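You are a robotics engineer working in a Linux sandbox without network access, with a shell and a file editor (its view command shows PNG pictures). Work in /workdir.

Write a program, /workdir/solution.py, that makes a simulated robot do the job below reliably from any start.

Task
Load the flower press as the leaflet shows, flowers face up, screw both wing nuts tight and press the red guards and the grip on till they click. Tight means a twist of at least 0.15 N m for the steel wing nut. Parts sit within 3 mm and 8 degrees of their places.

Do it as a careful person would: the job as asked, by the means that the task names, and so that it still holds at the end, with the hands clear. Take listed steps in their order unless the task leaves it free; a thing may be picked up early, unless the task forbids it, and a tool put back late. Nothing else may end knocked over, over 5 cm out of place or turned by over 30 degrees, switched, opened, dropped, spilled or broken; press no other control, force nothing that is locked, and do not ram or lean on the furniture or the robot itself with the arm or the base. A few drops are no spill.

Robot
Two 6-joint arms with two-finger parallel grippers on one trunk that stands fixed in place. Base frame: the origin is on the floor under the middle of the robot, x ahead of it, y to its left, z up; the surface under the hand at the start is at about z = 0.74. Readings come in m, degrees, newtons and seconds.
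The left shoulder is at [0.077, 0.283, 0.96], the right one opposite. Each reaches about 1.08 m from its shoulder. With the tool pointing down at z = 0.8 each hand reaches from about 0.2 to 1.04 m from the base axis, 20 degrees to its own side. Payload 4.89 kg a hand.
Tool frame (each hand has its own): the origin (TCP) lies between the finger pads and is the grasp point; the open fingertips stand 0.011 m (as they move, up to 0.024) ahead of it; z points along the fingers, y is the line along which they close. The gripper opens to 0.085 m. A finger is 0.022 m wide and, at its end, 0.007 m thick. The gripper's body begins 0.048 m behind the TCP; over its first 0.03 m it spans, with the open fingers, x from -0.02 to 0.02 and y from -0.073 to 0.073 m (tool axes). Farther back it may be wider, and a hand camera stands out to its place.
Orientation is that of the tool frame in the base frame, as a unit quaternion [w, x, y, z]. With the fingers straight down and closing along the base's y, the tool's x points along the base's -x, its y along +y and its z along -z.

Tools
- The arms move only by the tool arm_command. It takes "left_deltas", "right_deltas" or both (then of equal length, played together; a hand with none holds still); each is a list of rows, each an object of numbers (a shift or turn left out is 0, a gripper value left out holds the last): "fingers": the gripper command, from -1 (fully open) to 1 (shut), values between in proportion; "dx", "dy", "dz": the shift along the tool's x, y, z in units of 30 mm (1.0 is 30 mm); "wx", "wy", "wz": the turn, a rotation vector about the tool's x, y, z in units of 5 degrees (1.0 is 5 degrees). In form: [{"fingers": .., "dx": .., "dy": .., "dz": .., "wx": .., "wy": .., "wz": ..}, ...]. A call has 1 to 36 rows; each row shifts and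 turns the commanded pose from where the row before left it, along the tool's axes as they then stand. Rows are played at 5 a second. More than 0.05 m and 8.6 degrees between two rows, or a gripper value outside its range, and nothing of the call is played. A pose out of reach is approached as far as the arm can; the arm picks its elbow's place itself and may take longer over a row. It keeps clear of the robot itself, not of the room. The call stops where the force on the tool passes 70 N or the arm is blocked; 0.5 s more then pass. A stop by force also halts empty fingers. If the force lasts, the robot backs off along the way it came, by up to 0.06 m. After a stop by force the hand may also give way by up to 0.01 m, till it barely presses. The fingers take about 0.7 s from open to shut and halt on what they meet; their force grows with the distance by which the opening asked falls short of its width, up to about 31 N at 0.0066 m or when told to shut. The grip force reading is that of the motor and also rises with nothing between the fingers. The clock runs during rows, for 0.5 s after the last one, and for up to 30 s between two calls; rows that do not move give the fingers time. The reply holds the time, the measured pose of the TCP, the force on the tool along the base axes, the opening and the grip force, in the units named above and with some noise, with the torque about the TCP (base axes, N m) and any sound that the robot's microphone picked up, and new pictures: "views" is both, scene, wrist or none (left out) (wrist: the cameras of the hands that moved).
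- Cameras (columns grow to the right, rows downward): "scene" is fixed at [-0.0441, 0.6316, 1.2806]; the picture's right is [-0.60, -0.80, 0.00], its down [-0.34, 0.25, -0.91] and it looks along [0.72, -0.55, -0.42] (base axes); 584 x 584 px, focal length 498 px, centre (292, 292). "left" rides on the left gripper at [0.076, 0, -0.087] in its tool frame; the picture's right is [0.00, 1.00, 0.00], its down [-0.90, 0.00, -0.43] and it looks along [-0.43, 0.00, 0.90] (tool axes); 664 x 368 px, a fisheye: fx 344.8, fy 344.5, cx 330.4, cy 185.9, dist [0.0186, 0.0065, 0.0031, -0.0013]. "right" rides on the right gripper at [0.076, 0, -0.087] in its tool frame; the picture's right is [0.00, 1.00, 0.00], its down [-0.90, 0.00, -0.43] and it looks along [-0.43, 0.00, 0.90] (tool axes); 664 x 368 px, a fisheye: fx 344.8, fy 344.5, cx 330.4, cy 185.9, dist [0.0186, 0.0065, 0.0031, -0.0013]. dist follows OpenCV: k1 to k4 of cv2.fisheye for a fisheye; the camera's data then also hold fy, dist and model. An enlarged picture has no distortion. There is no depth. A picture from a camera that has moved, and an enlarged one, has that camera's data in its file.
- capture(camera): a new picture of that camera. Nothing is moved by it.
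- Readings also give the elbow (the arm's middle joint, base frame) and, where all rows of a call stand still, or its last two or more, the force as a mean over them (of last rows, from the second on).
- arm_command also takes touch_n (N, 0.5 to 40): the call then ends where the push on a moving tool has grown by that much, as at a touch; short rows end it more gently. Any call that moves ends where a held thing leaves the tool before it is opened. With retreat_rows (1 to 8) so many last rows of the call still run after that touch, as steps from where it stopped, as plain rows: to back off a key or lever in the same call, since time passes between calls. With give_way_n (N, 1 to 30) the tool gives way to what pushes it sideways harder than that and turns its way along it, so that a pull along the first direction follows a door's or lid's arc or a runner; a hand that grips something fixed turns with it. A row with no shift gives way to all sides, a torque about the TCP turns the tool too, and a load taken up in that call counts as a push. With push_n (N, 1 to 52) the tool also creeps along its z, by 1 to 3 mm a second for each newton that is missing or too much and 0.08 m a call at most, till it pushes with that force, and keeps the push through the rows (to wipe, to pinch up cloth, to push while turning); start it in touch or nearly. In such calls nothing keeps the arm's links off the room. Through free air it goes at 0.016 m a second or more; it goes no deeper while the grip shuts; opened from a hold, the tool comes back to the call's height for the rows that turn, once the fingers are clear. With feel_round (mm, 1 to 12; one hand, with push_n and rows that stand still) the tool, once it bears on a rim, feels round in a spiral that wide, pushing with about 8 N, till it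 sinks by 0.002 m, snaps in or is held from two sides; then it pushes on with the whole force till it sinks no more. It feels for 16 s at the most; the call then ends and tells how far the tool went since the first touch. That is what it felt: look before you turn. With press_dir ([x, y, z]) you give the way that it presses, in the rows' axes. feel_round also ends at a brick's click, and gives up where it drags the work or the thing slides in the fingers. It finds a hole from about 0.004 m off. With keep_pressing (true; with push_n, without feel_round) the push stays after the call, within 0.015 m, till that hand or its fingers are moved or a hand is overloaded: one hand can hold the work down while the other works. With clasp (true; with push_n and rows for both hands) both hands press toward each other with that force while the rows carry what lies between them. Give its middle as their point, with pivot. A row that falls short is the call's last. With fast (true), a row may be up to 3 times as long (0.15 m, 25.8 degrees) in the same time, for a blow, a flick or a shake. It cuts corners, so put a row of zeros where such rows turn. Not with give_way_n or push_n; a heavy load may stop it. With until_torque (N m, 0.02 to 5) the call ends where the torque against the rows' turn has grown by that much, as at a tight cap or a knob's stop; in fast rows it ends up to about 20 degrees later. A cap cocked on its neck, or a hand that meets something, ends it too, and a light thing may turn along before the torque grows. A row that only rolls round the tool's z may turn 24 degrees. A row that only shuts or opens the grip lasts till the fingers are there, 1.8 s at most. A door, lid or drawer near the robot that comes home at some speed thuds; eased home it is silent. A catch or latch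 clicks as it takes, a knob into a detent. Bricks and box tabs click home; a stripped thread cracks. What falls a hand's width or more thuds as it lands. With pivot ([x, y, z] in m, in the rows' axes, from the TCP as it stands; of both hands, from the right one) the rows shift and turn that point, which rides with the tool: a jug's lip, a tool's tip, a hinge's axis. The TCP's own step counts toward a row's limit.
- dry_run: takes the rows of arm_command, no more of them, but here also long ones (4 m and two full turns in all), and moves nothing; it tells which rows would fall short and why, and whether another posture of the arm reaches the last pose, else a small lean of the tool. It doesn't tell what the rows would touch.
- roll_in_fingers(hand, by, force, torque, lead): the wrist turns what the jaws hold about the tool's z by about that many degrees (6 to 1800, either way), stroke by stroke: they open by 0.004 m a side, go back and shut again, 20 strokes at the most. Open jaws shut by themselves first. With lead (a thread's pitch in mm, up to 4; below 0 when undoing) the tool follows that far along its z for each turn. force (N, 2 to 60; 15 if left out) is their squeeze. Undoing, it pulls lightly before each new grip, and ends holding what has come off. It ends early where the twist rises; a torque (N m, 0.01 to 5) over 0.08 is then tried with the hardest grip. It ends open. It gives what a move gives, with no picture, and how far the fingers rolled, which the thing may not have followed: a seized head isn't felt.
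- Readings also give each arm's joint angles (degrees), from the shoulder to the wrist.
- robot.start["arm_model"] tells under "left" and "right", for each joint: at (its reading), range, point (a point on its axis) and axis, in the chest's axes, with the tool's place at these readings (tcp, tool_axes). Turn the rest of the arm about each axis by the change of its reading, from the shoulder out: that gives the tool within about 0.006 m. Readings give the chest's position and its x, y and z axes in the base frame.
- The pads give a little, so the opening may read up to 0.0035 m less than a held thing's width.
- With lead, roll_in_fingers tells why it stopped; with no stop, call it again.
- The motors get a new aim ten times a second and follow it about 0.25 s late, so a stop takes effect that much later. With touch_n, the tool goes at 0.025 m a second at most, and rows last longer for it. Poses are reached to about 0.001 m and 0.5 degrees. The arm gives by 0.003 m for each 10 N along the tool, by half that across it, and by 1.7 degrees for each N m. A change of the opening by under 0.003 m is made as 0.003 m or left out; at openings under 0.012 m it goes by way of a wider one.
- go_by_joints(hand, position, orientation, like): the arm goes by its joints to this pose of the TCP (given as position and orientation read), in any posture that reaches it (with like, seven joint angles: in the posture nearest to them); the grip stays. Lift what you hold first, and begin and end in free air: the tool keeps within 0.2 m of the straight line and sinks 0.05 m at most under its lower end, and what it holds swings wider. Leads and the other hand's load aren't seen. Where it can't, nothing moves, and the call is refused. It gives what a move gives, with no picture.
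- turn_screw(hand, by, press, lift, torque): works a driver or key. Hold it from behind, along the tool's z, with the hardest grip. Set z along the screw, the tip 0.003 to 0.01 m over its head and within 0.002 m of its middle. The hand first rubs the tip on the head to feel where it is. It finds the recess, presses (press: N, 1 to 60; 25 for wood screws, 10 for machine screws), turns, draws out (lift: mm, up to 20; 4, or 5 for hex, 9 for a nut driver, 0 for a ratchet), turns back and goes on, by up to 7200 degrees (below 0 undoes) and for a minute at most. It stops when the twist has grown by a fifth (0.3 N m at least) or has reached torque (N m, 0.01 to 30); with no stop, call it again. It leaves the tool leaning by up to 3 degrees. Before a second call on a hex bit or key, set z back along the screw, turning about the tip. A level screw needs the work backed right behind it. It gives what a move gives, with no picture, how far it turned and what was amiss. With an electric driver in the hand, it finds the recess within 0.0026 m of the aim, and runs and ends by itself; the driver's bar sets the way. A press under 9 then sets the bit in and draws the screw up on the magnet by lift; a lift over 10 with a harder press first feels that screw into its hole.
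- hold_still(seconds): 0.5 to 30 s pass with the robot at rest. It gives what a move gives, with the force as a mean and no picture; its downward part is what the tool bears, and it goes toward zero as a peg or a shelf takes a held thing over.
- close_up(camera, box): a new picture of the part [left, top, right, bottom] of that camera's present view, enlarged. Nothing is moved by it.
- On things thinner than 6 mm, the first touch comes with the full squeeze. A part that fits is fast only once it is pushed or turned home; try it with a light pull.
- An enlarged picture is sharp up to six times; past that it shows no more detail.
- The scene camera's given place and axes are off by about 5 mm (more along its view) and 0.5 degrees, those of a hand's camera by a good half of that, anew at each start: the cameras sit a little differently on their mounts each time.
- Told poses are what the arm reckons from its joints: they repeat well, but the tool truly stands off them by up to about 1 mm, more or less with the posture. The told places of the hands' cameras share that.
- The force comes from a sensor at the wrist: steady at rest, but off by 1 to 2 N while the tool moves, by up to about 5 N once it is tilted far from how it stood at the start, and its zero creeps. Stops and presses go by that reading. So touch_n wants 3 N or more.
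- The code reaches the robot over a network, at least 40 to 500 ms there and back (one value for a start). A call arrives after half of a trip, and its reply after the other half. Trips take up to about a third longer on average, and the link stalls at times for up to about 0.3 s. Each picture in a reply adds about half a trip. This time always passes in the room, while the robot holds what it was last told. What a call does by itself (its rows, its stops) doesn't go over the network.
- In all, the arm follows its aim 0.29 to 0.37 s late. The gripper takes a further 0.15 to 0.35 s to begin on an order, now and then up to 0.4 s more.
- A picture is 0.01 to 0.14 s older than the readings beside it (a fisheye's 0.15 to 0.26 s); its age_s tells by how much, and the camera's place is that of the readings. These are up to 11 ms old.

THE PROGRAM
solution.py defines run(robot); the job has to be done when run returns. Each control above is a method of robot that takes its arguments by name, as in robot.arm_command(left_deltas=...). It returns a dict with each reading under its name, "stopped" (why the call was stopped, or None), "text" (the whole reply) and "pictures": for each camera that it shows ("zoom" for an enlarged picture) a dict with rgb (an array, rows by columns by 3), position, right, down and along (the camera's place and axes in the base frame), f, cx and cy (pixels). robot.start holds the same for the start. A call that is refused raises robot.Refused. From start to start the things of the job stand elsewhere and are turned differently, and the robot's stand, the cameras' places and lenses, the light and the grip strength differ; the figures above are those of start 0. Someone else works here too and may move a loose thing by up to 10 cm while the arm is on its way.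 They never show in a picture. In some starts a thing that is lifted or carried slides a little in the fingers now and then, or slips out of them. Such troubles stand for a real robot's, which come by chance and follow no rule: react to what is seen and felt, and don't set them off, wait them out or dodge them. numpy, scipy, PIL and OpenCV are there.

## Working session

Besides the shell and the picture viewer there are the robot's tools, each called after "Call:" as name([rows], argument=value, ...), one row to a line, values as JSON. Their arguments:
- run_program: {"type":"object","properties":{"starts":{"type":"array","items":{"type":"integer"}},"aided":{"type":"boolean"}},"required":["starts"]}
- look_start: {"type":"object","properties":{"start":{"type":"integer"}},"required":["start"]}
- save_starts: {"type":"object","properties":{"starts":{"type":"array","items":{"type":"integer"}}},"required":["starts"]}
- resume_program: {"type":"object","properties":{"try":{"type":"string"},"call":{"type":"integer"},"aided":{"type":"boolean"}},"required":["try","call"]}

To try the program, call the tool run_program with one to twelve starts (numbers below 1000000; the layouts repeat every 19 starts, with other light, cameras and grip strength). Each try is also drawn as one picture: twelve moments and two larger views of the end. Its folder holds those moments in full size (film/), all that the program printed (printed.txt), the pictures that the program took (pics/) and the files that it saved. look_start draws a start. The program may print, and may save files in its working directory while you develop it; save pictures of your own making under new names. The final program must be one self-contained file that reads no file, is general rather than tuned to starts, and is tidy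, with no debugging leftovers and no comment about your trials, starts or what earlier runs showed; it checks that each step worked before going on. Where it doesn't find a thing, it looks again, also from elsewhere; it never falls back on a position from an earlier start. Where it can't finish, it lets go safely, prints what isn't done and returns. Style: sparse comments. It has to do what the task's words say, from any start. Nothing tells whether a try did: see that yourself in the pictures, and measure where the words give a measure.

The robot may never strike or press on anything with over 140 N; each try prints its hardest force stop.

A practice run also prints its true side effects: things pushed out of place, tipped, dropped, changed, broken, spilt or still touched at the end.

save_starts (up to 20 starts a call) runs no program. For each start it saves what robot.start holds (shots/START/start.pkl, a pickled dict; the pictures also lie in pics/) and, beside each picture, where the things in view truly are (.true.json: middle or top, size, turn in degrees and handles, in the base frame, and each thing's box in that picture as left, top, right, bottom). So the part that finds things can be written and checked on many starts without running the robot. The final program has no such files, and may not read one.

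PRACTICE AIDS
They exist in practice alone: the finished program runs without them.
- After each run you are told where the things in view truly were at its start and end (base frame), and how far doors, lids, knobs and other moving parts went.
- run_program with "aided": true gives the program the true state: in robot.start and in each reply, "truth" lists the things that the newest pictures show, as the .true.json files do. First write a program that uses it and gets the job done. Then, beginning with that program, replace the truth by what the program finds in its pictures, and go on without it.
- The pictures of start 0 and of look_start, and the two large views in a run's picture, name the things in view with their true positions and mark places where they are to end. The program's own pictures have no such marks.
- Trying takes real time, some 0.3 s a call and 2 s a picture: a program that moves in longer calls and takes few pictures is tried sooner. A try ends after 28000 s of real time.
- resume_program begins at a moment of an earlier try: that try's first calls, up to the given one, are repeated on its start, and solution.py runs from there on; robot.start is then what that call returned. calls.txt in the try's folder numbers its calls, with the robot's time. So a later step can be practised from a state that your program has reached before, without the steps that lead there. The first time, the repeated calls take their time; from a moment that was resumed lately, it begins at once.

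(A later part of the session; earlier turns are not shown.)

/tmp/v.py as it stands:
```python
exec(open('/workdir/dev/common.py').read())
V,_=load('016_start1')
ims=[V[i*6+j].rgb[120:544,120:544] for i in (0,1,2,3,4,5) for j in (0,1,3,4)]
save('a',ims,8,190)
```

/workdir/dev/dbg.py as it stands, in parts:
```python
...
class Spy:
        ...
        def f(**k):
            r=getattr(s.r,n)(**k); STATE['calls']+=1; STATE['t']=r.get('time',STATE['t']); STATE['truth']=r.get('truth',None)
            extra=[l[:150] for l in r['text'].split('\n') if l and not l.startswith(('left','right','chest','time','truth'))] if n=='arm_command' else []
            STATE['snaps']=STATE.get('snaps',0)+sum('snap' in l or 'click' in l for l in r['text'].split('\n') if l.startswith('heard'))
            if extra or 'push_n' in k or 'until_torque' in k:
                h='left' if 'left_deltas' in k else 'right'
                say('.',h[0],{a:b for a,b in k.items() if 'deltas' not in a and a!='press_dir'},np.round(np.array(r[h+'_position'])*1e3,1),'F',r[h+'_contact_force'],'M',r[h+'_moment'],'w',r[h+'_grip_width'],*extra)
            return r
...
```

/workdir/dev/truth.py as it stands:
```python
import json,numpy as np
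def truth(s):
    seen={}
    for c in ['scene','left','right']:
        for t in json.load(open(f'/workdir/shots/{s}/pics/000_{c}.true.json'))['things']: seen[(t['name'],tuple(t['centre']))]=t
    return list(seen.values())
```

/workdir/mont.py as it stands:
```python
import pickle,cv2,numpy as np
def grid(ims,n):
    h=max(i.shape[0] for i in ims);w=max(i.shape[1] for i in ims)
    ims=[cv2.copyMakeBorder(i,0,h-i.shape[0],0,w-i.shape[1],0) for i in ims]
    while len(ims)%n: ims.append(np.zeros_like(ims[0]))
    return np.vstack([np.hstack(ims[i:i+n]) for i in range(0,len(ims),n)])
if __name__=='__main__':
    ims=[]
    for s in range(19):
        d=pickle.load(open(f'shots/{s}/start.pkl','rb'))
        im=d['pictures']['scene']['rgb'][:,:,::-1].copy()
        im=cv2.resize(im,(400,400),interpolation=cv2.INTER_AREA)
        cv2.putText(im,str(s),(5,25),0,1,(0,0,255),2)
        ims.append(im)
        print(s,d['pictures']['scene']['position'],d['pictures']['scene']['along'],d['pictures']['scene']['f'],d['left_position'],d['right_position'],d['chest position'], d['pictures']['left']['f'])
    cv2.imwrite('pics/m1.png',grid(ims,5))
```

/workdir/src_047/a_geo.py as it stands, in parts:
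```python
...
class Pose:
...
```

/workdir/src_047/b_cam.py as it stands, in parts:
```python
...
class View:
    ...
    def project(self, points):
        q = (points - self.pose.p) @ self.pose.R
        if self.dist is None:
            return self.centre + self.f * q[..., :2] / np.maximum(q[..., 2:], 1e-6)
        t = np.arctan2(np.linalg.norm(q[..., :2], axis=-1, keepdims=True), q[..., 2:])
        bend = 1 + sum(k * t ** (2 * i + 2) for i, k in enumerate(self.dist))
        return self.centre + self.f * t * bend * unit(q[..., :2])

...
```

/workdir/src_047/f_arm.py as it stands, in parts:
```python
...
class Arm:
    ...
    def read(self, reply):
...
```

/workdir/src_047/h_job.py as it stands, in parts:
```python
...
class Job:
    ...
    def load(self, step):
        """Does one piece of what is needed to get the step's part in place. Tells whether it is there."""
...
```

Call:
run_program(starts=[0,3,5,7,12,15], aided=true)

```text
start 0: the program ran to its end; ended at 1984 s after 779 calls; force stops 0; side effects: none; picture: runs/047_start0/film.png
truly, at the start (base frame, m): flower press base middle [0.792, 0.044, 0.79], turned -125.0 degrees; corrugated divider middle [0.743, 0.188, 0.752], turned 4.0 degrees; flower blotter middle [0.744, -0.309, 0.752], turned -2.0 degrees; corrugated divider middle [0.727, 0.267, 0.752], turned -2.0 degrees; flower blotter middle [0.73, -0.165, 0.752], turned -3.0 degrees; corrugated divider middle [0.809, 0.341, 0.749], turned 4.0 degrees; flower blotter middle [0.747, -0.246, 0.752], turned 0.0 degrees; corrugated divider middle [0.729, 0.41, 0.752], turned -2.0 degrees; flower blotter middle [0.75, -0.398, 0.752], turned 7.0 degrees; corrugated divider middle [0.725, 0.485, 0.752], turned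 -9.0 degrees; flower press top middle [0.749, -0.084, 0.756], turned 1.0 degrees; thick washer middle [0.59, 0.356, 0.749], turned -89.0 degrees; thick washer middle [0.595, 0.468, 0.75], turned -93.0 degrees; steel wing nut middle [0.61, 0.204, 0.747], turned -54.0 degrees; steel wing nut middle [0.634, 0.083, 0.747], turned 71.0 degrees; stud guard middle [0.595, 0.273, 0.748], turned 56.0 degrees
truly, at the end (base frame, m): flower press base middle [0.791, 0.047, 0.79], turned -131.0 degrees; corrugated divider middle [0.791, 0.047, 0.758], turned 49.0 degrees; flower blotter middle [0.792, 0.047, 0.762], turned 49.0 degrees; corrugated divider middle [0.792, 0.047, 0.766], turned 49.0 degrees; flower blotter middle [0.791, 0.047, 0.77], turned 49.0 degrees; corrugated divider middle [0.791, 0.046, 0.774], turned 49.0 degrees; flower blotter middle [0.791, 0.046, 0.778], turned 49.0 degrees; corrugated divider middle [0.791, 0.047, 0.782], turned 49.0 degrees; flower blotter middle [0.791, 0.047, 0.786], turned 49.0 degrees; corrugated divider middle [0.791, 0.046, 0.79], turned 50.0 degrees; flower press top middle [0.791, 0.047, 0.798], turned 50.0 degrees; thick washer middle [0.831, 0.092, 0.806], turned -111.0 degrees; thick washer middle [0.752, 0.0, 0.806], turned 136.0 degrees; steel wing nut middle [0.751, 0.001, 0.817], turned 74.0 degrees; steel wing nut middle [0.831, 0.093, 0.817], turned -123.0 degrees; stud guard middle [0.751, 0.001, 0.84], turned 30.0 degrees
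Trying again: something is in the way of the fingers at the pink.
Trying again: the press is not where it was.
Trying again: the press is not where it was.
END t=1984 calls=779 pics=201 real=2977 mem=323 left=0 snaps=3

start 3: the program ran to its end; ended at 2081 s after 1050 calls; force stops 0; side effects: none; picture: runs/047_start3/film.png
truly, at the start (base frame, m): flower press base middle [0.682, 0.045, 0.79], turned 84.0 degrees; corrugated divider middle [0.694, 0.183, 0.752], turned 6.0 degrees; flower blotter middle [0.673, -0.314, 0.752], turned 1.0 degrees; corrugated divider middle [0.68, 0.262, 0.752], turned 1.0 degrees; flower blotter middle [0.704, -0.162, 0.752], turned 1.0 degrees; corrugated divider middle [0.752, 0.338, 0.749], turned 4.0 degrees; flower blotter middle [0.698, -0.23, 0.752], turned 4.0 degrees; corrugated divider middle [0.68, 0.41, 0.752], turned -1.0 degrees; flower blotter middle [0.684, -0.406, 0.752], turned 15.0 degrees; corrugated divider middle [0.676, 0.533, 0.748], turned 7.0 degrees; flower press top middle [0.804, 0.042, 0.746], turned 94.0 degrees; thick washer middle [0.544, 0.401, 0.75], turned -92.0 degrees; thick washer middle [0.51, 0.483, 0.742], turned -92.0 degrees; steel wing nut middle [0.61, 0.019, 0.747], turned -62.0 degrees; steel wing nut middle [0.559, -0.168, 0.747], turned -34.0 degrees; stud guard middle [0.576, 0.277, 0.748], turned -76.0 degrees
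truly, at the end (base frame, m): flower press base middle [0.683, 0.044, 0.79], turned 84.0 degrees; corrugated divider middle [0.683, 0.044, 0.758], turned -96.0 degrees; flower blotter middle [0.683, 0.043, 0.762], turned 84.0 degrees; corrugated divider middle [0.682, 0.043, 0.766], turned -97.0 degrees; flower blotter middle [0.683, 0.044, 0.77], turned 84.0 degrees; corrugated divider middle [0.682, 0.044, 0.773], turned -96.0 degrees; flower blotter middle [0.683, 0.044, 0.777], turned 84.0 degrees; corrugated divider middle [0.683, 0.044, 0.781], turned -96.0 degrees; flower blotter middle [0.683, 0.044, 0.785], turned 84.0 degrees; corrugated divider middle [0.682, 0.044, 0.789], turned -96.0 degrees; flower press top middle [0.683, 0.044, 0.797], turned 84.0 degrees; thick washer middle [0.676, -0.017, 0.806], turned 170.0 degrees; thick washer middle [0.689, 0.104, 0.806], turned -82.0 degrees; steel wing nut middle [0.584, 0.005, 0.746], turned -59.0 degrees; steel wing nut middle [0.559, -0.168, 0.747], turned -34.0 degrees; stud guard middle [0.576, 0.277, 0.748], turned -76.0 degrees
Trying again: the divider does not go on.
Trying again: the divider does not go on.
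Trying again: the divider does not go on.
Trying again: the divider does not go on.
Trying again: the divider does not go on.
Trying again: the divider does not go on.
Trying again: the divider does not go on.
Trying again: the divider does not go on.
Trying again: the divider does not go on.
Trying again: the divider does not go on.
Trying again: the divider does not go on.
Trying again: the left hand does not come to its place.
Trying again: the left hand does not come to its place.
Trying again: the divider slipped out.
Trying again: something is in the way of the fingers at the divider.
Trying again: something is in the way of the fingers at the divider.
Trying again: the nut slipped out.
Trying again: something is in the way of the fingers at the nut.
Trying again: something is in the way of the fingers at the nut.
Trying again: something is in the way of the fingers at the nut.
Trying again: something is in the way of the fingers at the nut.
Trying again: something is in the way of the fingers at the nut.
Trying again: something is in the way of the fingers at the nut.
Trying again: something is in the way of the fingers at the nut.
Trying again: something is in the way of the fingers at the nut.
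Trying again: the nut is not where it was.
Trying again: something is in the way of the fingers at the nut.
Trying again: something is in the way of the fingers at the nut.
Trying again: something is in the way of the fingers at the nut.
Trying again: the nut is not where it was.
Stopped: it failed too often. Not done: nut, nut, guard, guard, grip.
END t=2081 calls=1050 pics=310 real=2266 mem=316 left=5 snaps=0

start 5: the program ran to its end; ended at 1871 s after 766 calls; force stops 0; side effects: none; picture: runs/047_start5/film.png
truly, at the start (base frame, m): flower press base middle [0.858, -0.018, 0.79], turned -24.0 degrees; corrugated divider middle [0.847, 0.138, 0.752], turned 6.0 degrees; flower blotter middle [0.816, -0.359, 0.752], turned 0.0 degrees; corrugated divider middle [0.817, 0.214, 0.752], turned -3.0 degrees; flower blotter middle [0.83, -0.212, 0.752], turned -1.0 degrees; corrugated divider middle [0.81, 0.291, 0.752], turned -1.0 degrees; flower blotter middle [0.806, -0.284, 0.752], turned -3.0 degrees; corrugated divider middle [0.849, 0.362, 0.752], turned -4.0 degrees; flower blotter middle [0.824, -0.469, 0.75], turned 8.0 degrees; corrugated divider middle [0.904, 0.463, 0.749], turned 4.0 degrees; flower press top middle [0.852, -0.145, 0.756], turned 1.0 degrees; thick washer middle [0.678, 0.322, 0.747], turned -88.0 degrees; thick washer middle [0.693, 0.414, 0.75], turned -87.0 degrees; steel wing nut middle [0.697, -0.43, 0.747], turned -113.0 degrees; steel wing nut middle [0.693, -0.147, 0.747], turned 111.0 degrees; stud guard middle [0.804, 0.078, 0.748], turned -140.0 degrees
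truly, at the end (base frame, m): flower press base middle [0.82, -0.041, 0.79], turned -33.0 degrees; corrugated divider middle [0.82, -0.041, 0.758], turned -33.0 degrees; flower blotter middle [0.82, -0.041, 0.762], turned -34.0 degrees; corrugated divider middle [0.819, -0.041, 0.766], turned -34.0 degrees; flower blotter middle [0.821, -0.041, 0.77], turned -33.0 degrees; corrugated divider middle [0.82, -0.041, 0.774], turned -33.0 degrees; flower blotter middle [0.82, -0.042, 0.778], turned -34.0 degrees; corrugated divider middle [0.819, -0.041, 0.79], turned -33.0 degrees; flower blotter middle [0.819, -0.041, 0.786], turned -33.0 degrees; corrugated divider middle [0.82, -0.041, 0.782], turned -34.0 degrees; flower press top middle [0.819, -0.041, 0.798], turned -33.0 degrees; thick washer middle [0.769, -0.008, 0.806], turned -76.0 degrees; thick washer middle [0.871, -0.075, 0.806], turned -74.0 degrees; steel wing nut middle [0.769, -0.007, 0.817], turned 84.0 degrees; steel wing nut middle [0.871, -0.075, 0.817], turned -85.0 degrees; stud guard middle [0.769, -0.007, 0.84], turned -113.0 degrees
Trying again: the fingers slip on the nut.
Trying again: the grip is not where it was.
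END t=1871 calls=766 pics=192 real=2705 mem=320 left=0 snaps=3

start 7: the program ran to its end; ended at 2223 s after 852 calls; force stops 0; side effects: none; picture: runs/047_start7/film.png
truly, at the start (base frame, m): flower press base middle [0.862, 0.042, 0.79], turned 3.0 degrees; corrugated divider middle [0.89, 0.15, 0.748], turned 21.0 degrees; flower blotter middle [0.83, -0.31, 0.752], turned -3.0 degrees; corrugated divider middle [0.827, 0.258, 0.752], turned -7.0 degrees; flower blotter middle [0.84, -0.163, 0.752], turned 2.0 degrees; corrugated divider middle [0.846, 0.343, 0.752], turned 0.0 degrees; flower blotter middle [0.83, -0.236, 0.752], turned 1.0 degrees; corrugated divider middle [0.805, 0.411, 0.752], turned -3.0 degrees; flower blotter middle [0.885, -0.427, 0.748], turned -9.0 degrees; corrugated divider middle [0.828, 0.524, 0.749], turned 24.0 degrees; flower press top middle [0.825, -0.05, 0.754], turned 10.0 degrees; thick washer middle [0.704, 0.312, 0.742], turned -85.0 degrees; thick washer middle [0.659, 0.488, 0.742], turned -87.0 degrees; steel wing nut middle [0.702, -0.375, 0.747], turned -119.0 degrees; steel wing nut middle [0.716, -0.22, 0.747], turned -148.0 degrees; stud guard middle [0.746, 0.11, 0.748], turned -54.0 degrees
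truly, at the end (base frame, m): flower press base middle [0.774, 0.072, 0.79], turned -67.0 degrees; corrugated divider middle [0.774, 0.071, 0.79], turned -66.0 degrees; flower blotter middle [0.775, 0.071, 0.762], turned 113.0 degrees; corrugated divider middle [0.774, 0.071, 0.758], turned -67.0 degrees; flower blotter middle [0.774, 0.071, 0.77], turned 113.0 degrees; corrugated divider middle [0.774, 0.07, 0.774], turned -67.0 degrees; flower blotter middle [0.774, 0.071, 0.778], turned 113.0 degrees; corrugated divider middle [0.775, 0.071, 0.766], turned -67.0 degrees; flower blotter middle [0.774, 0.071, 0.786], turned 114.0 degrees; corrugated divider middle [0.774, 0.071, 0.782], turned -67.0 degrees; flower press top middle [0.774, 0.071, 0.798], turned -66.0 degrees; thick washer middle [0.75, 0.127, 0.806], turned -111.0 degrees; thick washer middle [0.797, 0.016, 0.806], turned -108.0 degrees; steel wing nut middle [0.798, 0.015, 0.817], turned -96.0 degrees; steel wing nut middle [0.75, 0.128, 0.817], turned 76.0 degrees; stud guard middle [0.75, 0.128, 0.84], turned -49.0 degrees
Trying again: something is in the way of the fingers at the divider.
Trying again: something is in the way of the fingers at the divider.
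Trying again: something is in the way of the fingers at the divider.
Trying again: the purple slipped out.
END t=2223 calls=852 pics=216 real=3172 mem=315 left=0 snaps=3

start 12: the program ran to its end; ended at 2038 s after 805 calls; force stops 0; side effects: none; picture: runs/047_start12/film.png
truly, at the start (base frame, m): flower press base middle [0.805, -0.109, 0.79], turned 18.0 degrees; corrugated divider middle [0.802, 0.016, 0.752], turned 7.0 degrees; flower blotter middle [0.78, -0.46, 0.752], turned -3.0 degrees; corrugated divider middle [0.768, 0.116, 0.752], turned -1.0 degrees; flower blotter middle [0.781, -0.321, 0.752], turned 2.0 degrees; corrugated divider middle [0.758, 0.188, 0.752], turned -2.0 degrees; flower blotter middle [0.78, -0.386, 0.752], turned 1.0 degrees; corrugated divider middle [0.764, 0.266, 0.752], turned -1.0 degrees; flower blotter middle [0.863, -0.57, 0.749], turned -6.0 degrees; corrugated divider middle [0.795, 0.377, 0.749], turned -14.0 degrees; flower press top middle [0.697, -0.228, 0.753], turned 8.0 degrees; thick washer middle [0.647, 0.174, 0.742], turned -80.0 degrees; thick washer middle [0.644, 0.309, 0.75], turned -92.0 degrees; steel wing nut middle [0.623, 0.023, 0.747], turned 86.0 degrees; steel wing nut middle [0.635, -0.407, 0.747], turned 169.0 degrees; stud guard middle [0.682, -0.032, 0.748], turned -179.0 degrees
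truly, at the end (base frame, m): flower press base middle [0.803, -0.112, 0.79], turned -3.0 degrees; corrugated divider middle [0.803, -0.111, 0.758], turned -3.0 degrees; flower blotter middle [0.803, -0.112, 0.762], turned -3.0 degrees; corrugated divider middle [0.803, -0.112, 0.766], turned -3.0 degrees; flower blotter middle [0.803, -0.112, 0.77], turned -3.0 degrees; corrugated divider middle [0.802, -0.112, 0.774], turned -3.0 degrees; flower blotter middle [0.803, -0.112, 0.778], turned -4.0 degrees; corrugated divider middle [0.803, -0.113, 0.782], turned -3.0 degrees; flower blotter middle [0.803, -0.111, 0.786], turned -3.0 degrees; corrugated divider middle [0.802, -0.113, 0.79], turned -3.0 degrees; flower press top middle [0.802, -0.113, 0.798], turned -3.0 degrees; thick washer middle [0.742, -0.109, 0.806], turned -122.0 degrees; thick washer middle [0.863, -0.115, 0.806], turned 143.0 degrees; steel wing nut middle [0.742, -0.109, 0.818], turned -93.0 degrees; steel wing nut middle [0.864, -0.116, 0.817], turned 80.0 degrees; stud guard middle [0.742, -0.109, 0.84], turned 178.0 degrees
Trying again: the divider is not where it was.
Trying again: the fingers slip on the nut.
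Trying again: the fingers slip on the nut.
END t=2038 calls=805 pics=208 real=3079 mem=317 left=0 snaps=3

start 15: the program ran to its end; ended at 2346 s after 958 calls; force stops 0; side effects: none; picture: runs/047_start15/film.png
truly, at the start (base frame, m): flower press base middle [0.761, 0.007, 0.79], turned 45.0 degrees; corrugated divider middle [0.689, 0.13, 0.752], turned 3.0 degrees; flower blotter middle [0.683, -0.354, 0.752], turned -1.0 degrees; corrugated divider middle [0.676, 0.221, 0.752], turned 3.0 degrees; flower blotter middle [0.664, -0.216, 0.752], turned 3.0 degrees; corrugated divider middle [0.68, 0.286, 0.752], turned 0.0 degrees; flower blotter middle [0.664, -0.289, 0.752], turned 1.0 degrees; corrugated divider middle [0.67, 0.355, 0.752], turned 3.0 degrees; flower blotter middle [0.663, -0.442, 0.752], turned 1.0 degrees; corrugated divider middle [0.655, 0.428, 0.752], turned -2.0 degrees; flower press top middle [0.731, -0.132, 0.755], turned -12.0 degrees; thick washer middle [0.514, 0.227, 0.742], turned -77.0 degrees; thick washer middle [0.524, 0.424, 0.742], turned -85.0 degrees; steel wing nut middle [0.636, 0.003, 0.747], turned 62.0 degrees; steel wing nut middle [0.549, -0.456, 0.747], turned -21.0 degrees; stud guard middle [0.511, 0.32, 0.748], turned 93.0 degrees
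truly, at the end (base frame, m): flower press base middle [0.744, 0.005, 0.79], turned 36.0 degrees; corrugated divider middle [0.744, 0.004, 0.758], turned 36.0 degrees; flower blotter middle [0.744, 0.006, 0.762], turned 36.0 degrees; corrugated divider middle [0.745, 0.005, 0.79], turned 36.0 degrees; flower blotter middle [0.744, 0.005, 0.77], turned 36.0 degrees; corrugated divider middle [0.744, 0.006, 0.782], turned 36.0 degrees; flower blotter middle [0.745, 0.005, 0.778], turned 36.0 degrees; corrugated divider middle [0.744, 0.005, 0.766], turned 35.0 degrees; flower blotter middle [0.744, 0.005, 0.786], turned 36.0 degrees; corrugated divider middle [0.745, 0.005, 0.774], turned 35.0 degrees; flower press top middle [0.744, 0.006, 0.798], turned 36.0 degrees; thick washer middle [0.695, -0.031, 0.806], turned -118.0 degrees; thick washer middle [0.793, 0.041, 0.806], turned -113.0 degrees; steel wing nut middle [0.694, -0.03, 0.817], turned -128.0 degrees; steel wing nut middle [0.793, 0.041, 0.817], turned 40.0 degrees; stud guard middle [0.793, 0.041, 0.84], turned 69.0 degrees
Trying again: the nut is not where it was.
Trying again: the press is not where it was.
Trying again: the press is not where it was.
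Trying again: the press is not where it was.
Trying again: the press is not where it was.
Trying again: the press is not where it was.
Trying again: the press is not where it was.
Trying again: the press is not where it was.
Trying again: the press is not where it was.
Trying again: the press is not where it was.
Trying again: the press is not where it was.
Trying again: the press is not where it was.
Trying again: the press is not where it was.
Trying again: the press is not where it was.
END t=2346 calls=958 pics=242 real=3489 mem=317 left=0 snaps=3
```

```bash
cd /workdir; grep -n 'does not go on' runs/047_start3/log.txt | awk -F: 'NR%2==1{printf "%s ",$1}'; echo; n=$(grep -n 'does not go on' runs/047_start3/log.txt | head -1 | cut -d: -f1); sed -n "$((n-24)),$((n+32))p" runs/047_start3/log.txt | cut -c1-210
```

```text
82 105 129 152 175 199 302 326 349 372 395 
 252.6 #112     ~ fit_press fit [v42,v43] q0.72 d [ 0.46 -0.28 -0.27] rot [-0.  -0.  -0.1]
 252.6 #112    = press (682.2 43.2 739.7 y83.8 t0.0)
 252.6 #112    ~ see_part best_of [v42,v43] q0.80 d [-0.52 -0.65  0.88] rot [ 0.2 -1.7  0.1]
 252.6 #112   = see_part pink(-0.7 0.4 20.0 y0.1 t0.0) q0.80
 252.6 #112  = load True
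 252.6 #112  > load divider@0,24
 270.9 #117    ~ examine best_of [v44,v45] q0.82 d [ 0.25  0.02 -1.95] rot [4.3 0.3 0.1]
 270.9 #117   = inspect True divider(679.7 261.6 749.7 y1.0 t0.3) q0.82
 270.9 #117   > take divider(679.7 261.6 749.7 y1.0 t0.3) q0.82 Move[left c1.1 d9.5 drop9 to(682.2 43.2 763.6 y-96.2 t0.0)]
 276.5 #120    ~ take fit [v46] q0.99 d [ 0.    0.17 -0.03] rot [ 0.2  0.3 -0. ]
 282.7 #122   = took divider(10.4 0.0 14.8 y179.7 t179.7) q0.82 tool (690.1 262.1 764.5 y1 t0.3) w 0.0447
 282.7 #122   > put_on divider@0,24 Move[left c1.1 d9.5 drop9 to(682.2 43.2 763.6 y-96.2 t0.0)]
 287.5 #124    ~ see_load fit [v47] q0.91 d [ 0.46  0.03 -0.22] rot [-0.   0.3  0.1]
 287.5 #124    ~ fit_press fit [v47] q0.82 d [1.12 1.25 0.01] rot [-0. -0.  1.]
 289.1 #126    ~ see_load fit [v48] q0.94 d [-0.08 -0.01 -0.2 ] rot [-0.3 -0.7 -0.1]
 292.3 #128    . l {'touch_n': 4} [682.5  34.8 855.5] F [-0.3, 0.0, 0.2] M [0.01, -0.02, 0.01] w 0.0447 stopped in row 6 (left hand): the force on the tool changed by as much as was asked; the commanded pose no
 294.5 #130    ~ see_load fit [v49] q0.86 d [0.06 0.11 0.06] rot [ 0.1  0.2 -0. ]
 294.5 #130    ~ fit_press fit [v49] q0.84 d [0.3  0.07 0.04] rot [ 0.  -0.   0.1]
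 296.1 #132    ~ see_load fit [v50] q0.93 d [-0.01 -0.04 -0.14] rot [-0.1 -0.3 -0. ]
 301.8 #136    . l {'touch_n': 4} [683.   34.6 855.3] F [-0.8, 0.3, -0.3] M [-0.04, -0.12, 0.02] w 0.0447 stopped in row 7 (left hand): the force on the tool changed by as much as was asked; the commanded pose 
 304.0 #138    ~ see_load fit [v51] q0.85 d [-0.15 -0.06  0.21] rot [ 0.   0.3 -0.1]
 304.0 #138    ~ fit_press fit [v51] q0.84 d [-0.1  -0.    0.02] rot [ 0.  -0.   0.1]
 305.6 #140    ~ see_load fit [v52] q0.93 d [-0.1   0.09 -0.2 ] rot [-0.  -0.3 -0.1]
 308.9 #142    . l {'touch_n': 4} [682.8  34.6 855.5] F [-0.5, 1.1, 1.8] M [-0.15, -0.06, -0.01] w 0.0447 stopped in row 7 (left hand): the force on the tool changed by as much as was asked; the commanded pose 
 308.9 #142   ! put_on Trouble('the divider does not go on')
 308.9 #142  ! load Trouble('the divider does not go on')
 308.9 #142  > recover
 318.3 #145   = release divider(678.9 261.8 749.8 y1.0 t0.6) q0.82 rel (216.1 23.4 9.8 y-84.0 t0.6) tool (689.4 261.9 763.9 y1 t0.3)
 318.3 #145  > load divider@0,24
 326.2 #150    ~ examine best_of [v53,v54] q0.83 d [-0.19  0.28 -0.32] rot [-0.8 -0.4  0. ]
 326.2 #150   = inspect True divider(678.7 262.0 749.5 y1.0 t0.3) q0.83
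 326.2 #150   > take divider(678.7 262.0 749.5 y1.0 t0.3) q0.83 Move[left c1.1 d9.5 drop9 to(683.6 44.5 763.9 y-94.9 t0.0)]
 331.8 #153    ~ take fit [v55] q1.00 d [-0.09  0.03  0.19] rot [ 0.1  0.2 -0. ]
 337.8 #155   = took divider(9.5 -0.0 15.0 y-180.0 t179.9) q0.83 tool (688.2 262.0 764.6 y1 t0.2) w 0.0447
 337.8 #155   > put_on divider@0,24 Move[left c1.1 d9.5 drop9 to(683.6 44.5 763.9 y-94.9 t0.0)]
 342.4 #157    ~ see_load fit [v56] q0.94 d [ 0.16 -0.01  0.35] rot [-0.  -0.1 -0. ]
 342.4 #157    ~ fit_press fit [v56] q0.82 d [0.1  0.06 0.02] rot [ 0. -0.  0.]
 344.0 #159    ~ see_load fit [v57] q0.95 d [ 0.26  0.06 -0.28] rot [-0.2 -0.5  0.1]
 348.5 #162    . l {'touch_n': 4} [683.5  35.1 855.1] F [-0.7, -0.3, 0.1] M [0.03, -0.1, 0.0] w 0.0447 stopped in row 7 (left hand): the force on the tool changed by as much as was asked; the commanded pose now
 350.7 #164    ~ see_load fit [v58] q0.84 d [-0.01  0.04  0.1 ] rot [ 0.1  0.3 -0.1]
 350.7 #164    ~ fit_press fit [v58] q0.82 d [ 0.11 -0.07  0.04] rot [ 0.  -0.  -0.1]
 352.3 #166    ~ see_load fit [v59] q0.93 d [-0.09  0.03 -0.14] rot [-0.1 -0.2  0. ]
 356.8 #169    . l {'touch_n': 4} [683.   35.4 855.1] F [-0.3, 0.8, 0.7] M [-0.09, -0.04, -0.01] w 0.0447 stopped in row 7 (left hand): the force on the tool changed by as much as was asked; the commanded pose 
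 358.9 #171    ~ see_load fit [v60] q0.92 d [-0.09 -0.13  0.3 ] rot [0.2 0.4 0.1]
 358.9 #171    ~ fit_press fit [v60] q0.84 d [-0.03 -0.14  0.04] rot [ 0. -0.  0.]
 360.5 #173    ~ see_load fit [v61] q0.92 d [ 0.07 -0.04 -0.15] rot [-0.3 -0.5 -0.1]
 365.0 #176    . l {'touch_n': 4} [683.7  34.4 855.3] F [-0.7, 0.1, 0.4] M [-0.03, -0.09, 0.01] w 0.0447 stopped in row 7 (left hand): the force on the tool changed by as much as was asked; the commanded pose n
 365.0 #176   ! put_on Trouble('the divider does not go on')
 365.0 #176  ! load Trouble('the divider does not go on')
 365.0 #176  > recover
 372.4 #178   . l {'touch_n': 4} [689.1 262.  769.7] F [-0.5, -0.1, 0.0] M [0.03, -0.03, 0.0] w 0.0447 stopped in row 11 (left hand): the force on the tool changed by as much as was asked; the commanded pose no
 373.7 #179   = release divider(679.3 261.9 754.3 y1.0 t0.1) q0.83 rel (216.3 23.2 14.3 y-84.0 t0.1) tool (688.9 261.8 769.2 y1 t0.6)
 373.7 #179  > load divider@0,24
 381.7 #184    ~ examine best_of [v62,v63] q0.82 d [-0.01 -0.61 -4.27] rot [-0.3 -0.  -0.2]
 381.7 #184   = inspect True divider(679.3 261.3 750.1 y0.9 t0.2) q0.82
 381.7 #184   > take divider(679.3 261.3 750.1 y0.9 t0.2) q0.82 Move[left c1.1 d9.5 drop9 to(683.7 44.4 764.0 y-95.0 t0.0)]
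 387.2 #187    ~ take fit [v64] q1.00 d [ 0.02  0.02 -0.14] rot [0.1 0.2 0. ]
```

```bash
cd /workdir; cat dev/v.py; python3 - <<'E'
import pickle
L=pickle.load(open('runs/047_start3/log.pkl','rb'))
for n in (42,47,48,56,57):
    for t in L[n]['truth'] or []:
        if 'base' in t.get('name',''): print(n,{k:v for k,v in t.items() if k not in('box',)})
print(L[47]['error'],L[42]['hand'],L[42]['error'],L[47]['hand'])
E
grep -E 'fit_press|= release|= press|> take' runs/047_start3/log.txt | cut -c1-170 | head -24; OMP_NUM_THREADS=1 python3 dev/v.py 047_start3 47 48 42 43
```

```text
exec(open('/workdir/dev/common.py').read())
# usage: v.py run n1 n2 ...   (draws the logged fits on these views)
run=sys.argv[1]; ns=list(map(int,sys.argv[2:]))
L=pickle.load(open(f'/workdir/runs/{run}/log.pkl','rb')); F=pickle.load(open(f'/workdir/runs/{run}/fits.pkl','rb')); ims=[]
for n in ns:
    p=L[n]; p['rgb']=cv2.imdecode(p['enc'],1); v=View(p,p['error'],Pose(*p['tool']),p['opening']); im=v.rgb.copy()
    for k,(m,who,q,pts) in enumerate([f for f in F if f[0]==n]):
        for u in v.project(pts)[::2]: cv2.circle(im,(int(u[0]*16),int(u[1]*16)),16,[(255,0,255),(0,255,255),(0,255,0)][k%3],-1,cv2.LINE_AA,4)
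    im=cv2.resize(im,(420,420),interpolation=cv2.INTER_AREA); cv2.putText(im,'%d %s'%(n,p['tag']),(4,14),0,.5,(255,255,0),1); ims.append(im)
    print(n,p['tag'],p['hand'],(p['tool'][0]*1e3).round(1),'lean %.0f'%angle(p['tool'][1][:,2],-Z),[(t['name'][-8:],t['centre'],t['yaw'],t['tilt']) for t in (p['truth'] or []) if any(w in t['name'] for w in __import__('os').environ.get('T','zzz').split(','))])
save('v',ims,min(3,len(ims)))
42 {'name': 'flower press base', 'centre': [0.682, 0.045, 0.79], 'size': [0.17, 0.056, 0.1], 'yaw': 84.0, 'tilt': 0, 'foot_top_z': [0.74, 0.84]}
47 {'name': 'flower press base', 'centre': [0.682, 0.045, 0.79], 'size': [0.17, 0.056, 0.1], 'yaw': 84.0, 'tilt': 0, 'foot_top_z': [0.74, 0.84]}
48 {'name': 'flower press base', 'centre': [0.682, 0.045, 0.79], 'size': [0.17, 0.056, 0.1], 'yaw': 84.0, 'tilt': 0, 'foot_top_z': [0.74, 0.84]}
56 {'name': 'flower press base', 'centre': [0.682, 0.045, 0.79], 'size': [0.17, 0.056, 0.1], 'yaw': 84.0, 'tilt': 0, 'foot_top_z': [0.74, 0.84]}
57 {'name': 'flower press base', 'centre': [0.682, 0.045, 0.79], 'size': [0.17, 0.056, 0.1], 'yaw': 84.0, 'tilt': 0, 'foot_top_z': [0.74, 0.84]}
[-0.94870061  0.53868778 -0.85578105  0.07504148  0.07505702  0.15780851] right [-0.24975711  1.26278817  0.51150097 -0.21075727 -0.07251192  0.2545804 ] left
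 162.9 #67   > take divider(693.8 183.1 750.0 y6.4 t3.5) q0.78 Move[left c1.2 d9.5 drop9 to(681.9 44.0 756.7 y-96.0 t0.5)]
 179.2 #74    ~ fit_press fit [v33] q0.97 d [-0.07  0.8  -0.26] rot [-0.  -0.  -0.1]
 193.1 #82    = release divider(682.0 44.4 762.2 y-96.2 t0.2) q0.78 rel (-0.2 -0.1 22.5 y179.8 t0.2) tool (680.7 33.7 779.8 y-96 t0.6)
 201.8 #87     ~ fit_press fit [v35,v36] q0.81 d [ 0.16  0.09 -0.62] rot [ 0.  -0.   0.1]
 201.8 #87    = press (682.1 44.7 739.4 y84.0 t0.0)
 214.9 #92   > take pink(672.7 -315.1 750.4 y0.9 t0.5) q0.84 Move[right c1.2 d9.5 drop9 to(682.1 44.7 759.3 y84.0 t0.0)]
 230.8 #99    ~ fit_press fit [v40] q0.81 d [-0.3  -1.24 -0.11] rot [-0.  -0.  -0.1]
 244.5 #107    = release pink(681.6 43.0 769.0 y83.7 t0.2) q0.84 rel (-0.5 0.1 29.1 y-0.2 t0.2) tool (682.9 53.7 785.0 y84 t0.3)
 252.6 #112     ~ fit_press fit [v42,v43] q0.72 d [ 0.46 -0.28 -0.27] rot [-0.  -0.  -0.1]
 252.6 #112    = press (682.2 43.2 739.7 y83.8 t0.0)
 270.9 #117   > take divider(679.7 261.6 749.7 y1.0 t0.3) q0.82 Move[left c1.1 d9.5 drop9 to(682.2 43.2 763.6 y-96.2 t0.0)]
 287.5 #124    ~ fit_press fit [v47] q0.82 d [1.12 1.25 0.01] rot [-0. -0.  1.]
 294.5 #130    ~ fit_press fit [v49] q0.84 d [0.3  0.07 0.04] rot [ 0.  -0.   0.1]
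 304.0 #138    ~ fit_press fit [v51] q0.84 d [-0.1  -0.    0.02] rot [ 0.  -0.   0.1]
 318.3 #145   = release divider(678.9 261.8 749.8 y1.0 t0.6) q0.82 rel (216.1 23.4 9.8 y-84.0 t0.6) tool (689.4 261.9 763.9 y1 t0.3)
 326.2 #150   > take divider(678.7 262.0 749.5 y1.0 t0.3) q0.83 Move[left c1.1 d9.5 drop9 to(683.6 44.5 763.9 y-94.9 t0.0)]
 342.4 #157    ~ fit_press fit [v56] q0.82 d [0.1  0.06 0.02] rot [ 0. -0.  0.]
 350.7 #164    ~ fit_press fit [v58] q0.82 d [ 0.11 -0.07  0.04] rot [ 0.  -0.  -0.1]
 358.9 #171    ~ fit_press fit [v60] q0.84 d [-0.03 -0.14  0.04] rot [ 0. -0.  0.]
 373.7 #179   = release divider(679.3 261.9 754.3 y1.0 t0.1) q0.83 rel (216.3 23.2 14.3 y-84.0 t0.1) tool (688.9 261.8 769.2 y1 t0.6)
 381.7 #184   > take divider(679.3 261.3 750.1 y0.9 t0.2) q0.82 Move[left c1.1 d9.5 drop9 to(683.7 44.4 764.0 y-95.0 t0.0)]
 398.0 #191    ~ fit_press fit [v65] q0.83 d [ 0.15 -0.09  0.02] rot [ 0. -0.  0.]
 405.2 #197    ~ fit_press fit [v67] q0.82 d [-0.28  0.17 -0.  ] rot [ 0. -0. -0.]
 414.8 #205    ~ fit_press fit [v69] q0.84 d [ 0.3  -0.04  0.02] rot [-0. -0.  0.]
47 see_load left [750.4  26.  877. ] lean 1 []
48 see_load left [682.1  34.5 876.6] lean 1 []
42 views_of right [675.7  38.4 894.2] lean 6 []
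43 views_of right [677.6  49.  894.7] lean 6 []
```

View /workdir/pics/v.png

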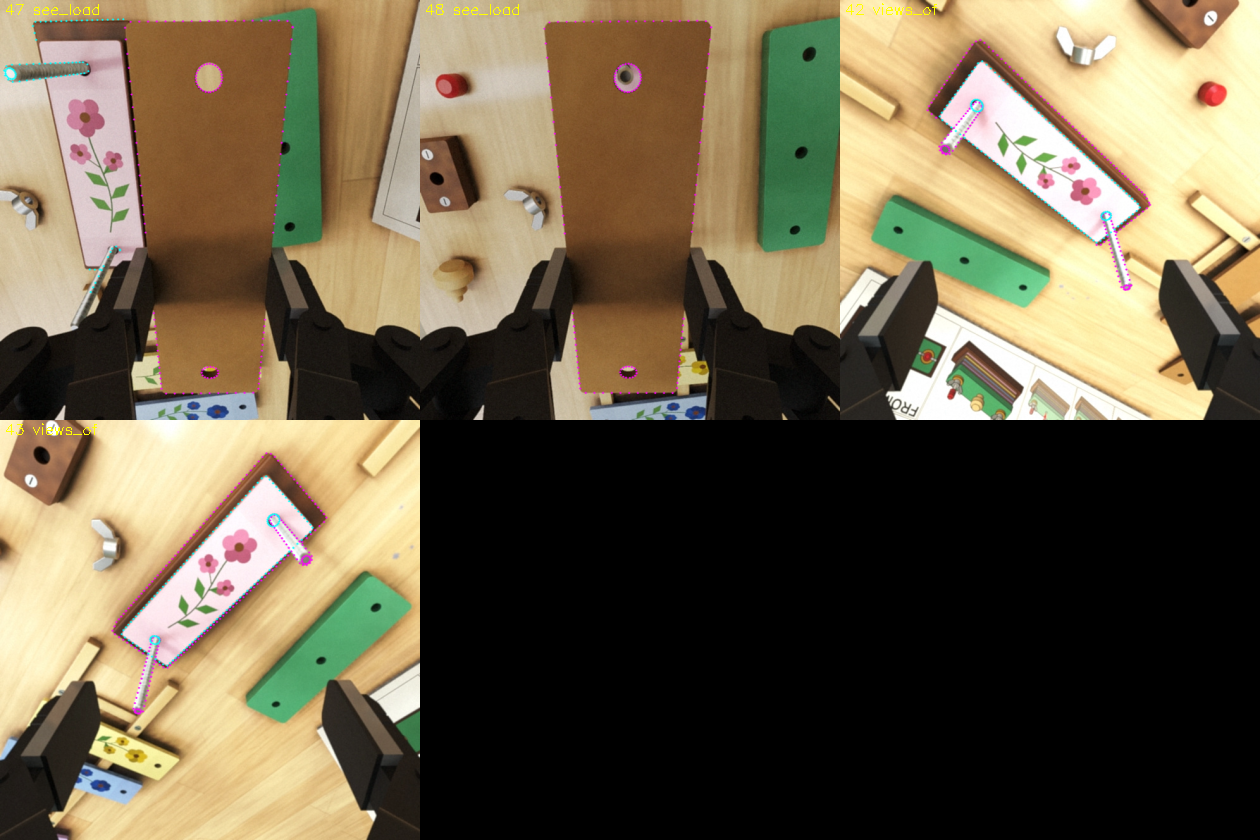

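```bash
cd /workdir; cat src/d_fit.py; sed -n 1,80p src/c_shapes.py; cat dev/common.py
```

```text
# ---------------------------------------------------------------- fitting a shape to the edges in pictures

def covered(view, pieces, margin=0):
    """A mask of the pixels that these convex pieces (base frame) cover."""
    mask = np.zeros(view.rgb.shape[:2], np.uint8)
    camera = view.pose
    for piece in pieces:
        piece = piece[(piece - camera.p) @ camera.R[:, 2] > 0.005]
        if len(piece) > 2:
            pixels = np.clip(view.project(piece), -9000, 9000)
            cv2.fillConvexPoly(mask, cv2.convexHull(np.round(pixels * 8).astype(np.int32)), 1, shift=3)
    if margin:
        mask = ndimage.maximum_filter(mask, 2 * int(margin) + 1)
    return mask > 0


def lookup(image, pixels, outside=0):
    x, y = np.moveaxis(np.round(pixels).astype(int), -1, 0)
    inside = (x >= 0) & (y >= 0) & (x < image.shape[1]) & (y < image.shape[0])
    return np.where(inside, image[np.where(inside, y, 0), np.where(inside, x, 0)], outside)


def prepare(view):
    """Adds to a view its smoothed picture and the mask of what the hand hides."""
    fingers = [view.tool(box(*b)) for b in finger_boxes(view.opening)]
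    view.hidden = covered(view, fingers, max(3, view.f * 0.008))
    view.smooth = cv2.GaussianBlur(np.sqrt(view.rgb.astype(np.float32) + 8) * 16, (0, 0), 0.9)
    view.channels = None
    return view


def masked(view, thing):
    other = copy.copy(view)
    other.hidden = view.hidden | covered(view, thing.pieces(), max(3, view.f * 0.008))
    return other


def hull(piece, pose, view):
    pixels = view.project(pose(piece)).astype(np.float32)
    order = cv2.convexHull(pixels, returnPoints=False)[:, 0]
    return piece[order], pixels[order]


def within(polygon, pixels, margin):
    sides = np.roll(polygon, -1, 0) - polygon
    inward = unit(sides[:, ::-1] * [-1, 1])
    return (np.einsum('psk,sk->ps', pixels[:, None] - polygon, inward) > -margin).all(1)


def outline(shape, pose, view, samples=260):
    """Points (part frame) on the visible outline and rims, with their normals in the picture."""
    solids = [hull(piece, pose, view) for piece in shape.pieces]
    screens = [hull(piece, pose, view)[1] for piece in shape.screens]
    eye = pose.inverse()(view.pose.p)
    loops = solids + [(rim, view.project(pose(rim))) for rim in shape.rims
                      if unit(eye - rim[0])[2] * np.sign(rim[0, 2] - shape.middle[2] + 1e-6) > 0.15]
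    lengths = [np.linalg.norm(np.roll(pixels, -1, 0) - pixels, axis=1) for _, pixels in loops]
    spacing = sum(map(np.sum, lengths)) / samples
    found = [outline(extra, pose, view, samples // 3) for extra in shape.extras]
    for i, ((corners, pixels), length) in enumerate(zip(loops, lengths)):
        ends, solid = np.cumsum(length), i < len(solids)
        along = np.arange(0, ends[-1], max(1.5, spacing if solid else spacing / 3))
        k = np.searchsorted(ends, along, side='right')
        after = (k + 1) % len(corners)
        share = 1 - (ends[k] - along) / (length[k] + 1e-9)
        points = corners[k] + share[:, None] * (corners[after] - corners[k])
        seen = view.project(pose(points))
        keep = ~lookup(view.hidden, seen, True)
        for other in screens + [polygon for j, (_, polygon) in enumerate(solids) if solid and j != i]:
            keep &= ~within(other, seen, 1.5)
        found.append((points[keep], unit((pixels[after] - pixels[k])[:, ::-1] * [1, -1])[keep]))
    return tuple(map(np.vstack, zip(*found)))


def find_edges(view, pixels, normals, reach):
    """For each point: where along its normal, within reach pixels, the best edge lies, and its strength."""
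    stride = max(0.5, reach / 12)
    offsets = np.arange(-reach - 3 * stride, reach + 3.1 * stride, stride)
    profile = 0
    for side in (-1.5, 0, 1.5):
        at = pixels[:, None] + normals[:, None] * offsets[:, None] + (normals[:, ::-1] * [side, -side])[:, None]
        profile = profile + cv2.remap(view.smooth, at.astype(np.float32), None, cv2.INTER_LINEAR,
                                      borderMode=cv2.BORDER_REPLICATE) / 3
    slope = ndimage.gaussian_filter1d(profile, 0.8, axis=1, order=1) / stride
    grey = slope.mean(2, keepdims=True)
    slope = np.sqrt(grey[..., 0] ** 2 + 3 * np.sum((slope - grey) ** 2, 2))
    peaks = (slope[:, 1:-1] >= slope[:, :-2]) & (slope[:, 1:-1] > slope[:, 2:])
    merit = np.sqrt(slope[:, 1:-1]) * peaks * np.exp(-0.5 * (offsets[1:-1] / reach) ** 2)
    k, rows = merit.argmax(1) + 1, np.arange(len(pixels))
    a, b, c = slope[rows, k - 1], slope[rows, k], slope[rows, k + 1]
    shift = np.clip(0.5 * (a - c) / np.minimum(a - 2 * b + c, -1e-6), -0.5, 0.5)
    return offsets[k] + shift * stride, b * peaks[rows, k - 1]


def edge_marks(shape, pose, view, reach):
    """Outline points, their normals, the edges found within reach (m), and pixels per metre."""
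    points, normals = outline(shape, pose, view)
    if len(points) < 8:
        return None
    pixels = view.project(pose(points))
    scale = view.f / max(0.02, np.mean((pose(points) - view.pose.p) @ view.pose.R[:, 2]))
    offset, strength = find_edges(view, pixels, normals, max(2.0, reach * scale))
    return points, normals, pixels + normals * offset[:, None], np.minimum(1, strength / 2), scale


def misfit(marks, pose, view):
    points, normals, edges, weight, scale = marks
    return np.sum((view.project(pose(points)) - edges) * normals, 1) / scale


def improve(errors, strength, step):
    """One robust Gauss-Newton step; the unknowns are in units of how far they may be off."""
    slopes = np.stack([errors(step + 0.01 * e) for e in np.eye(len(step))], 1)
    now = errors(step)
    slopes, change = (slopes - now[:, None]) / 0.01, np.zeros(len(step))
    for _ in range(6):
        weighted = slopes.T * (0.1 * strength / (1 + (now + slopes @ change) ** 2) ** 2)
        change = -np.linalg.solve(weighted @ slopes + np.eye(len(step)), weighted @ now + step)
    return step + change


def pivot_of(shape, pose, frame):
    pivot = Pose(pose(shape.middle), pose.R if frame is None else frame)
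    return pivot, pivot.inverse() * pose


def fit(shape, pose, views, freedom, reaches=(4, 2.5, 1.5, 1, 0.6), frame=None):
    """The pose that best lays the shape on the edges, and the share of its outline that lies on one.

    freedom: how far the first pose may be off, in mm along and degrees about the part's or the frame's axes.
    """
    (pivot, inner), step = pivot_of(shape, pose, frame), np.zeros(6)
    place = lambda step: pivot.nudged(step * freedom) * inner
    for reach in np.array(reaches) * MM:
        found = [(m, v) for v in views for m in [edge_marks(shape, place(step), v, reach)] if m]
        if not found:
            return pose, 0.0
        errors = lambda s: np.concatenate([misfit(m, p, v) for p in [place(s)] for m, v in found]) / (0.35 * reach)
        step = improve(errors, np.concatenate([m[3] for m, _ in found]), step)
    return place(step), agreement(shape, place(step), views)


def agreement(shape, pose, views):
    hits = []
    for view in views:
        marks = edge_marks(shape, pose, view, 2.5 * MM)
        if marks:
            near = np.abs(misfit(marks, pose, view)) < max(0.5 * MM, 1 / marks[4])
            hits.append(near * marks[3])
    return float(np.concatenate(hits).mean()) if hits else 0.0


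# ---------------------------------------------------------------- the parts (sizes in mm, z = 0 at each part's foot)

def ring(radius, z, x=0.0, n=28):
    t = np.linspace(0, 2 * np.pi, n, endpoint=False)
    return np.stack([x + radius * np.cos(t), radius * np.sin(t), np.full(n, float(z))], 1) * MM


def lathe(*profile, x=0.0):
    return np.vstack([ring(radius, z, x) for radius, z in profile])


def box(xs, ys, zs):
    return np.array(list(itertools.product(xs, ys, zs)), float) * MM


def slab(length, width, height, corner):
    rounded = lathe((corner, 0), (corner, height))[::2]
    return np.vstack([rounded + offset for offset in box((corner - length / 2, length / 2 - corner),
                                                         (corner - width / 2, width / 2 - corner), (0,))])


def wing(side):
    outline = ((6.8, 2.4), (11.8, 4.3), (18.6, 12), (17.8, 17.7), (13.3, 17.7), (6.6, 9))
    return np.array([(side * x, y, z) for x, z in outline for y in (-1.8, 1.8)]) * MM


def skin(piece):
    """Points on a convex piece's surface, about 5 mm apart."""
    spans = [np.linspace(low, high, int((high - low) / MM / 5) + 2) for low, high in zip(piece.min(0), piece.max(0))]
    points, faces = box(*spans) / MM, ConvexHull(piece).equations
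    outside = (points @ faces[:, :3].T + faces[:, 3]).max(1)
    return np.vstack([points[(outside < 0.3 * MM) & (outside > -2.5 * MM)], piece[::max(1, len(piece) // 25)]])


class Shape:
    """Convex pieces whose joint outline is seen, rims on its faces, screens that hide them, and further shapes."""

    def __init__(self, pieces, rims=(), screens=(), extras=()):
        self.pieces, self.rims, self.screens, self.extras = list(pieces), list(rims), list(screens), list(extras)
        self.points = np.vstack(self.pieces)
        self.size = np.ptp(self.points, axis=0)
        self.middle = (self.points.min(0) + self.points.max(0)) / 2

    @cached_property
    def cloud(self):
        return np.vstack([skin(piece) for piece in self.pieces + self.screens])

    def behind(self, screens):
        return Shape(self.pieces, self.rims, self.screens + list(screens), self.extras)


STUD_X, STUD_TOP, BASE_TOP, SHEET, STACK_TOP = 61, 100, 16, 3.96, 63.6
BOARDS = ('sheet', 'top', 'base')


def stud(foot, x=0.0):
    return Shape([lathe((2.85, foot), (2.85, STUD_TOP - 1.2), (1.8, STUD_TOP), x=x)], [ring(1.8, STUD_TOP, x)])


def press_shape(parts=()):
    """The press with these parts, whose poses are given in its frame."""
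    level = BASE_TOP + sum(SHEET if part.kind == 'sheet' else 12 for part in parts if part.kind in BOARDS)
    fittings = [piece for part in parts if part.kind not in BOARDS for piece in part.pieces()]
    studs = [stud(level, x) for x in (-STUD_X, STUD_X)]
    screens = [s.points for s in studs] + fittings
    extras = [s.behind(fittings) for s in studs]
    extras += [Shape(part.pieces(), map(part.pose, part.shape.rims), screens) for part in parts if part.kind == 'top']
    board = np.vstack([slab(170, 56, BASE_TOP - 1.5, 2), slab(167.5, 53.5, BASE_TOP, 2)])
    stack = [slab(157, 48.5, level, 2) if level > 60 else slab(151, 46.5, level, 2)] * bool(parts)
    return Shape([board], screens=stack + screens, extras=extras)


SHAPES = {
    'base': press_shape(),
    'sheet': Shape([slab(150, 45, 4, 2)], [ring(3.75, 4, x) for x in (-STUD_X, STUD_X)]),
    'top': Shape([slab(156, 48, 12, 3)], [ring(3.75, 12, x) for x in (-STUD_X, 0, STUD_X)]),
    'washer': Shape([lathe((11.6, 0), (12, 0.4), (12, 4.6), (11.6, 5))], [ring(4.4, 0), ring(4.4, 5)]),
    'nut': Shape([lathe((7.2, 0), (7.2, 9)), wing(-1), wing(1)], [ring(3.1, 0), ring(3.1, 9)]),
import sys,pickle,glob,time
sys.path.insert(0,'/workdir')
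from mont import grid
for f in sorted(glob.glob('/workdir/src/[a-h]_*.py')): exec(compile(open(f).read(),f,'exec'))
def load(run,errors=None):
    L=pickle.load(open(f'/workdir/runs/{run}/log.pkl','rb'))
    err=errors or {'left':np.zeros(6),'right':np.zeros(6)}
    out=[]
    for p in L:
        if 'rgb' not in p: p['rgb']=cv2.imdecode(p['enc'],1)
        v=View(p,p['error'] if 'error' in p and errors is None else err[p['hand']],Pose(*p['tool']),p['opening']); v.tag=p['tag']; v.hand=p['hand']; v.pic=p; out.append(v)
    return out,err
def save(name,ims,n=1,w=None):
    if w: ims=[cv2.resize(i,None,fx=w/i.shape[1],fy=w/i.shape[1],interpolation=cv2.INTER_AREA) for i in ims]
    cv2.imwrite(f'/workdir/pics/{name}.png',grid([np.ascontiguousarray(i[:,:,::-1]) for i in ims],n))
def draw(v,shape,pose,im=None,col=(255,0,255)):
    im=v.rgb.copy() if im is None else im
    pts,n=outline(shape,pose,v)
    for u in v.project(pose(pts)): cv2.circle(im,(int(u[0]*16),int(u[1]*16)),12,col,-1,cv2.LINE_AA,4)
    return im
def crop(v,im,P,half=0.1,out=400):
    u=v.project(np.array(P)); h=int(half*v.f/((P-v.pose.p)@v.pose.R[:,2]))
    return cv2.resize(cv2.getRectSubPix(im,(2*h,2*h),(float(u[0]),float(u[1]))),(out,out),interpolation=cv2.INTER_CUBIC)
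def ps(p): return '%s yaw %.2f z %s'%((p.p*1000).round(2),heading(p.R[:,0]),p.R[:,2].round(3))
def loadf(path,errors=None):
    L=pickle.load(open(path,'rb')); out=[]
    for p in L:
        p['rgb']=cv2.imdecode(p['enc'],1)
        v=View(p,p['error'] if errors is None else errors[p['hand']],Pose(*p['tool']),p['opening']); v.tag=p['tag']; v.hand=p['hand']; v.pic=p; out.append(prepare(v))
    return out

sys.path.insert(0,'/workdir/dev')
from truth import truth
```

```bash
cd /workdir; cat > dev/vz.py <<'E'
exec(open('/workdir/dev/common.py').read())
# usage: vz.py run n x0 y0 x1 y1 (fractions)
run=sys.argv[1]; n=int(sys.argv[2]); b=list(map(float,sys.argv[3:7]))
L=pickle.load(open(f'/workdir/runs/{run}/log.pkl','rb')); F=pickle.load(open(f'/workdir/runs/{run}/fits.pkl','rb'))
p=L[n]; p['rgb']=cv2.imdecode(p['enc'],1); v=View(p,p['error'],Pose(*p['tool']),p['opening']); H=len(v.rgb); x0,y0,x1,y1=[int(t*H) for t in b]
k=900/max(x1-x0,y1-y0); im=cv2.resize(v.rgb[y0:y1,x0:x1],None,fx=k,fy=k,interpolation=cv2.INTER_CUBIC)
for i,(m,who,q,pts) in enumerate([f for f in F if f[0]==n]):
    for u in (v.project(pts)+.5-[x0,y0])*k-.5: cv2.circle(im,(int(u[0]*16),int(u[1]*16)),16,[(255,0,255),(0,255,255),(0,255,0)][i%3],-1,cv2.LINE_AA,4)
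cv2.imwrite('/workdir/pics/v.png',im[...,::-1]); print(H,v.f)
E
OMP_NUM_THREADS=1 python3 dev/vz.py 047_start3 47 0 0 0.4 0.85
```

```text
664 506.7
```

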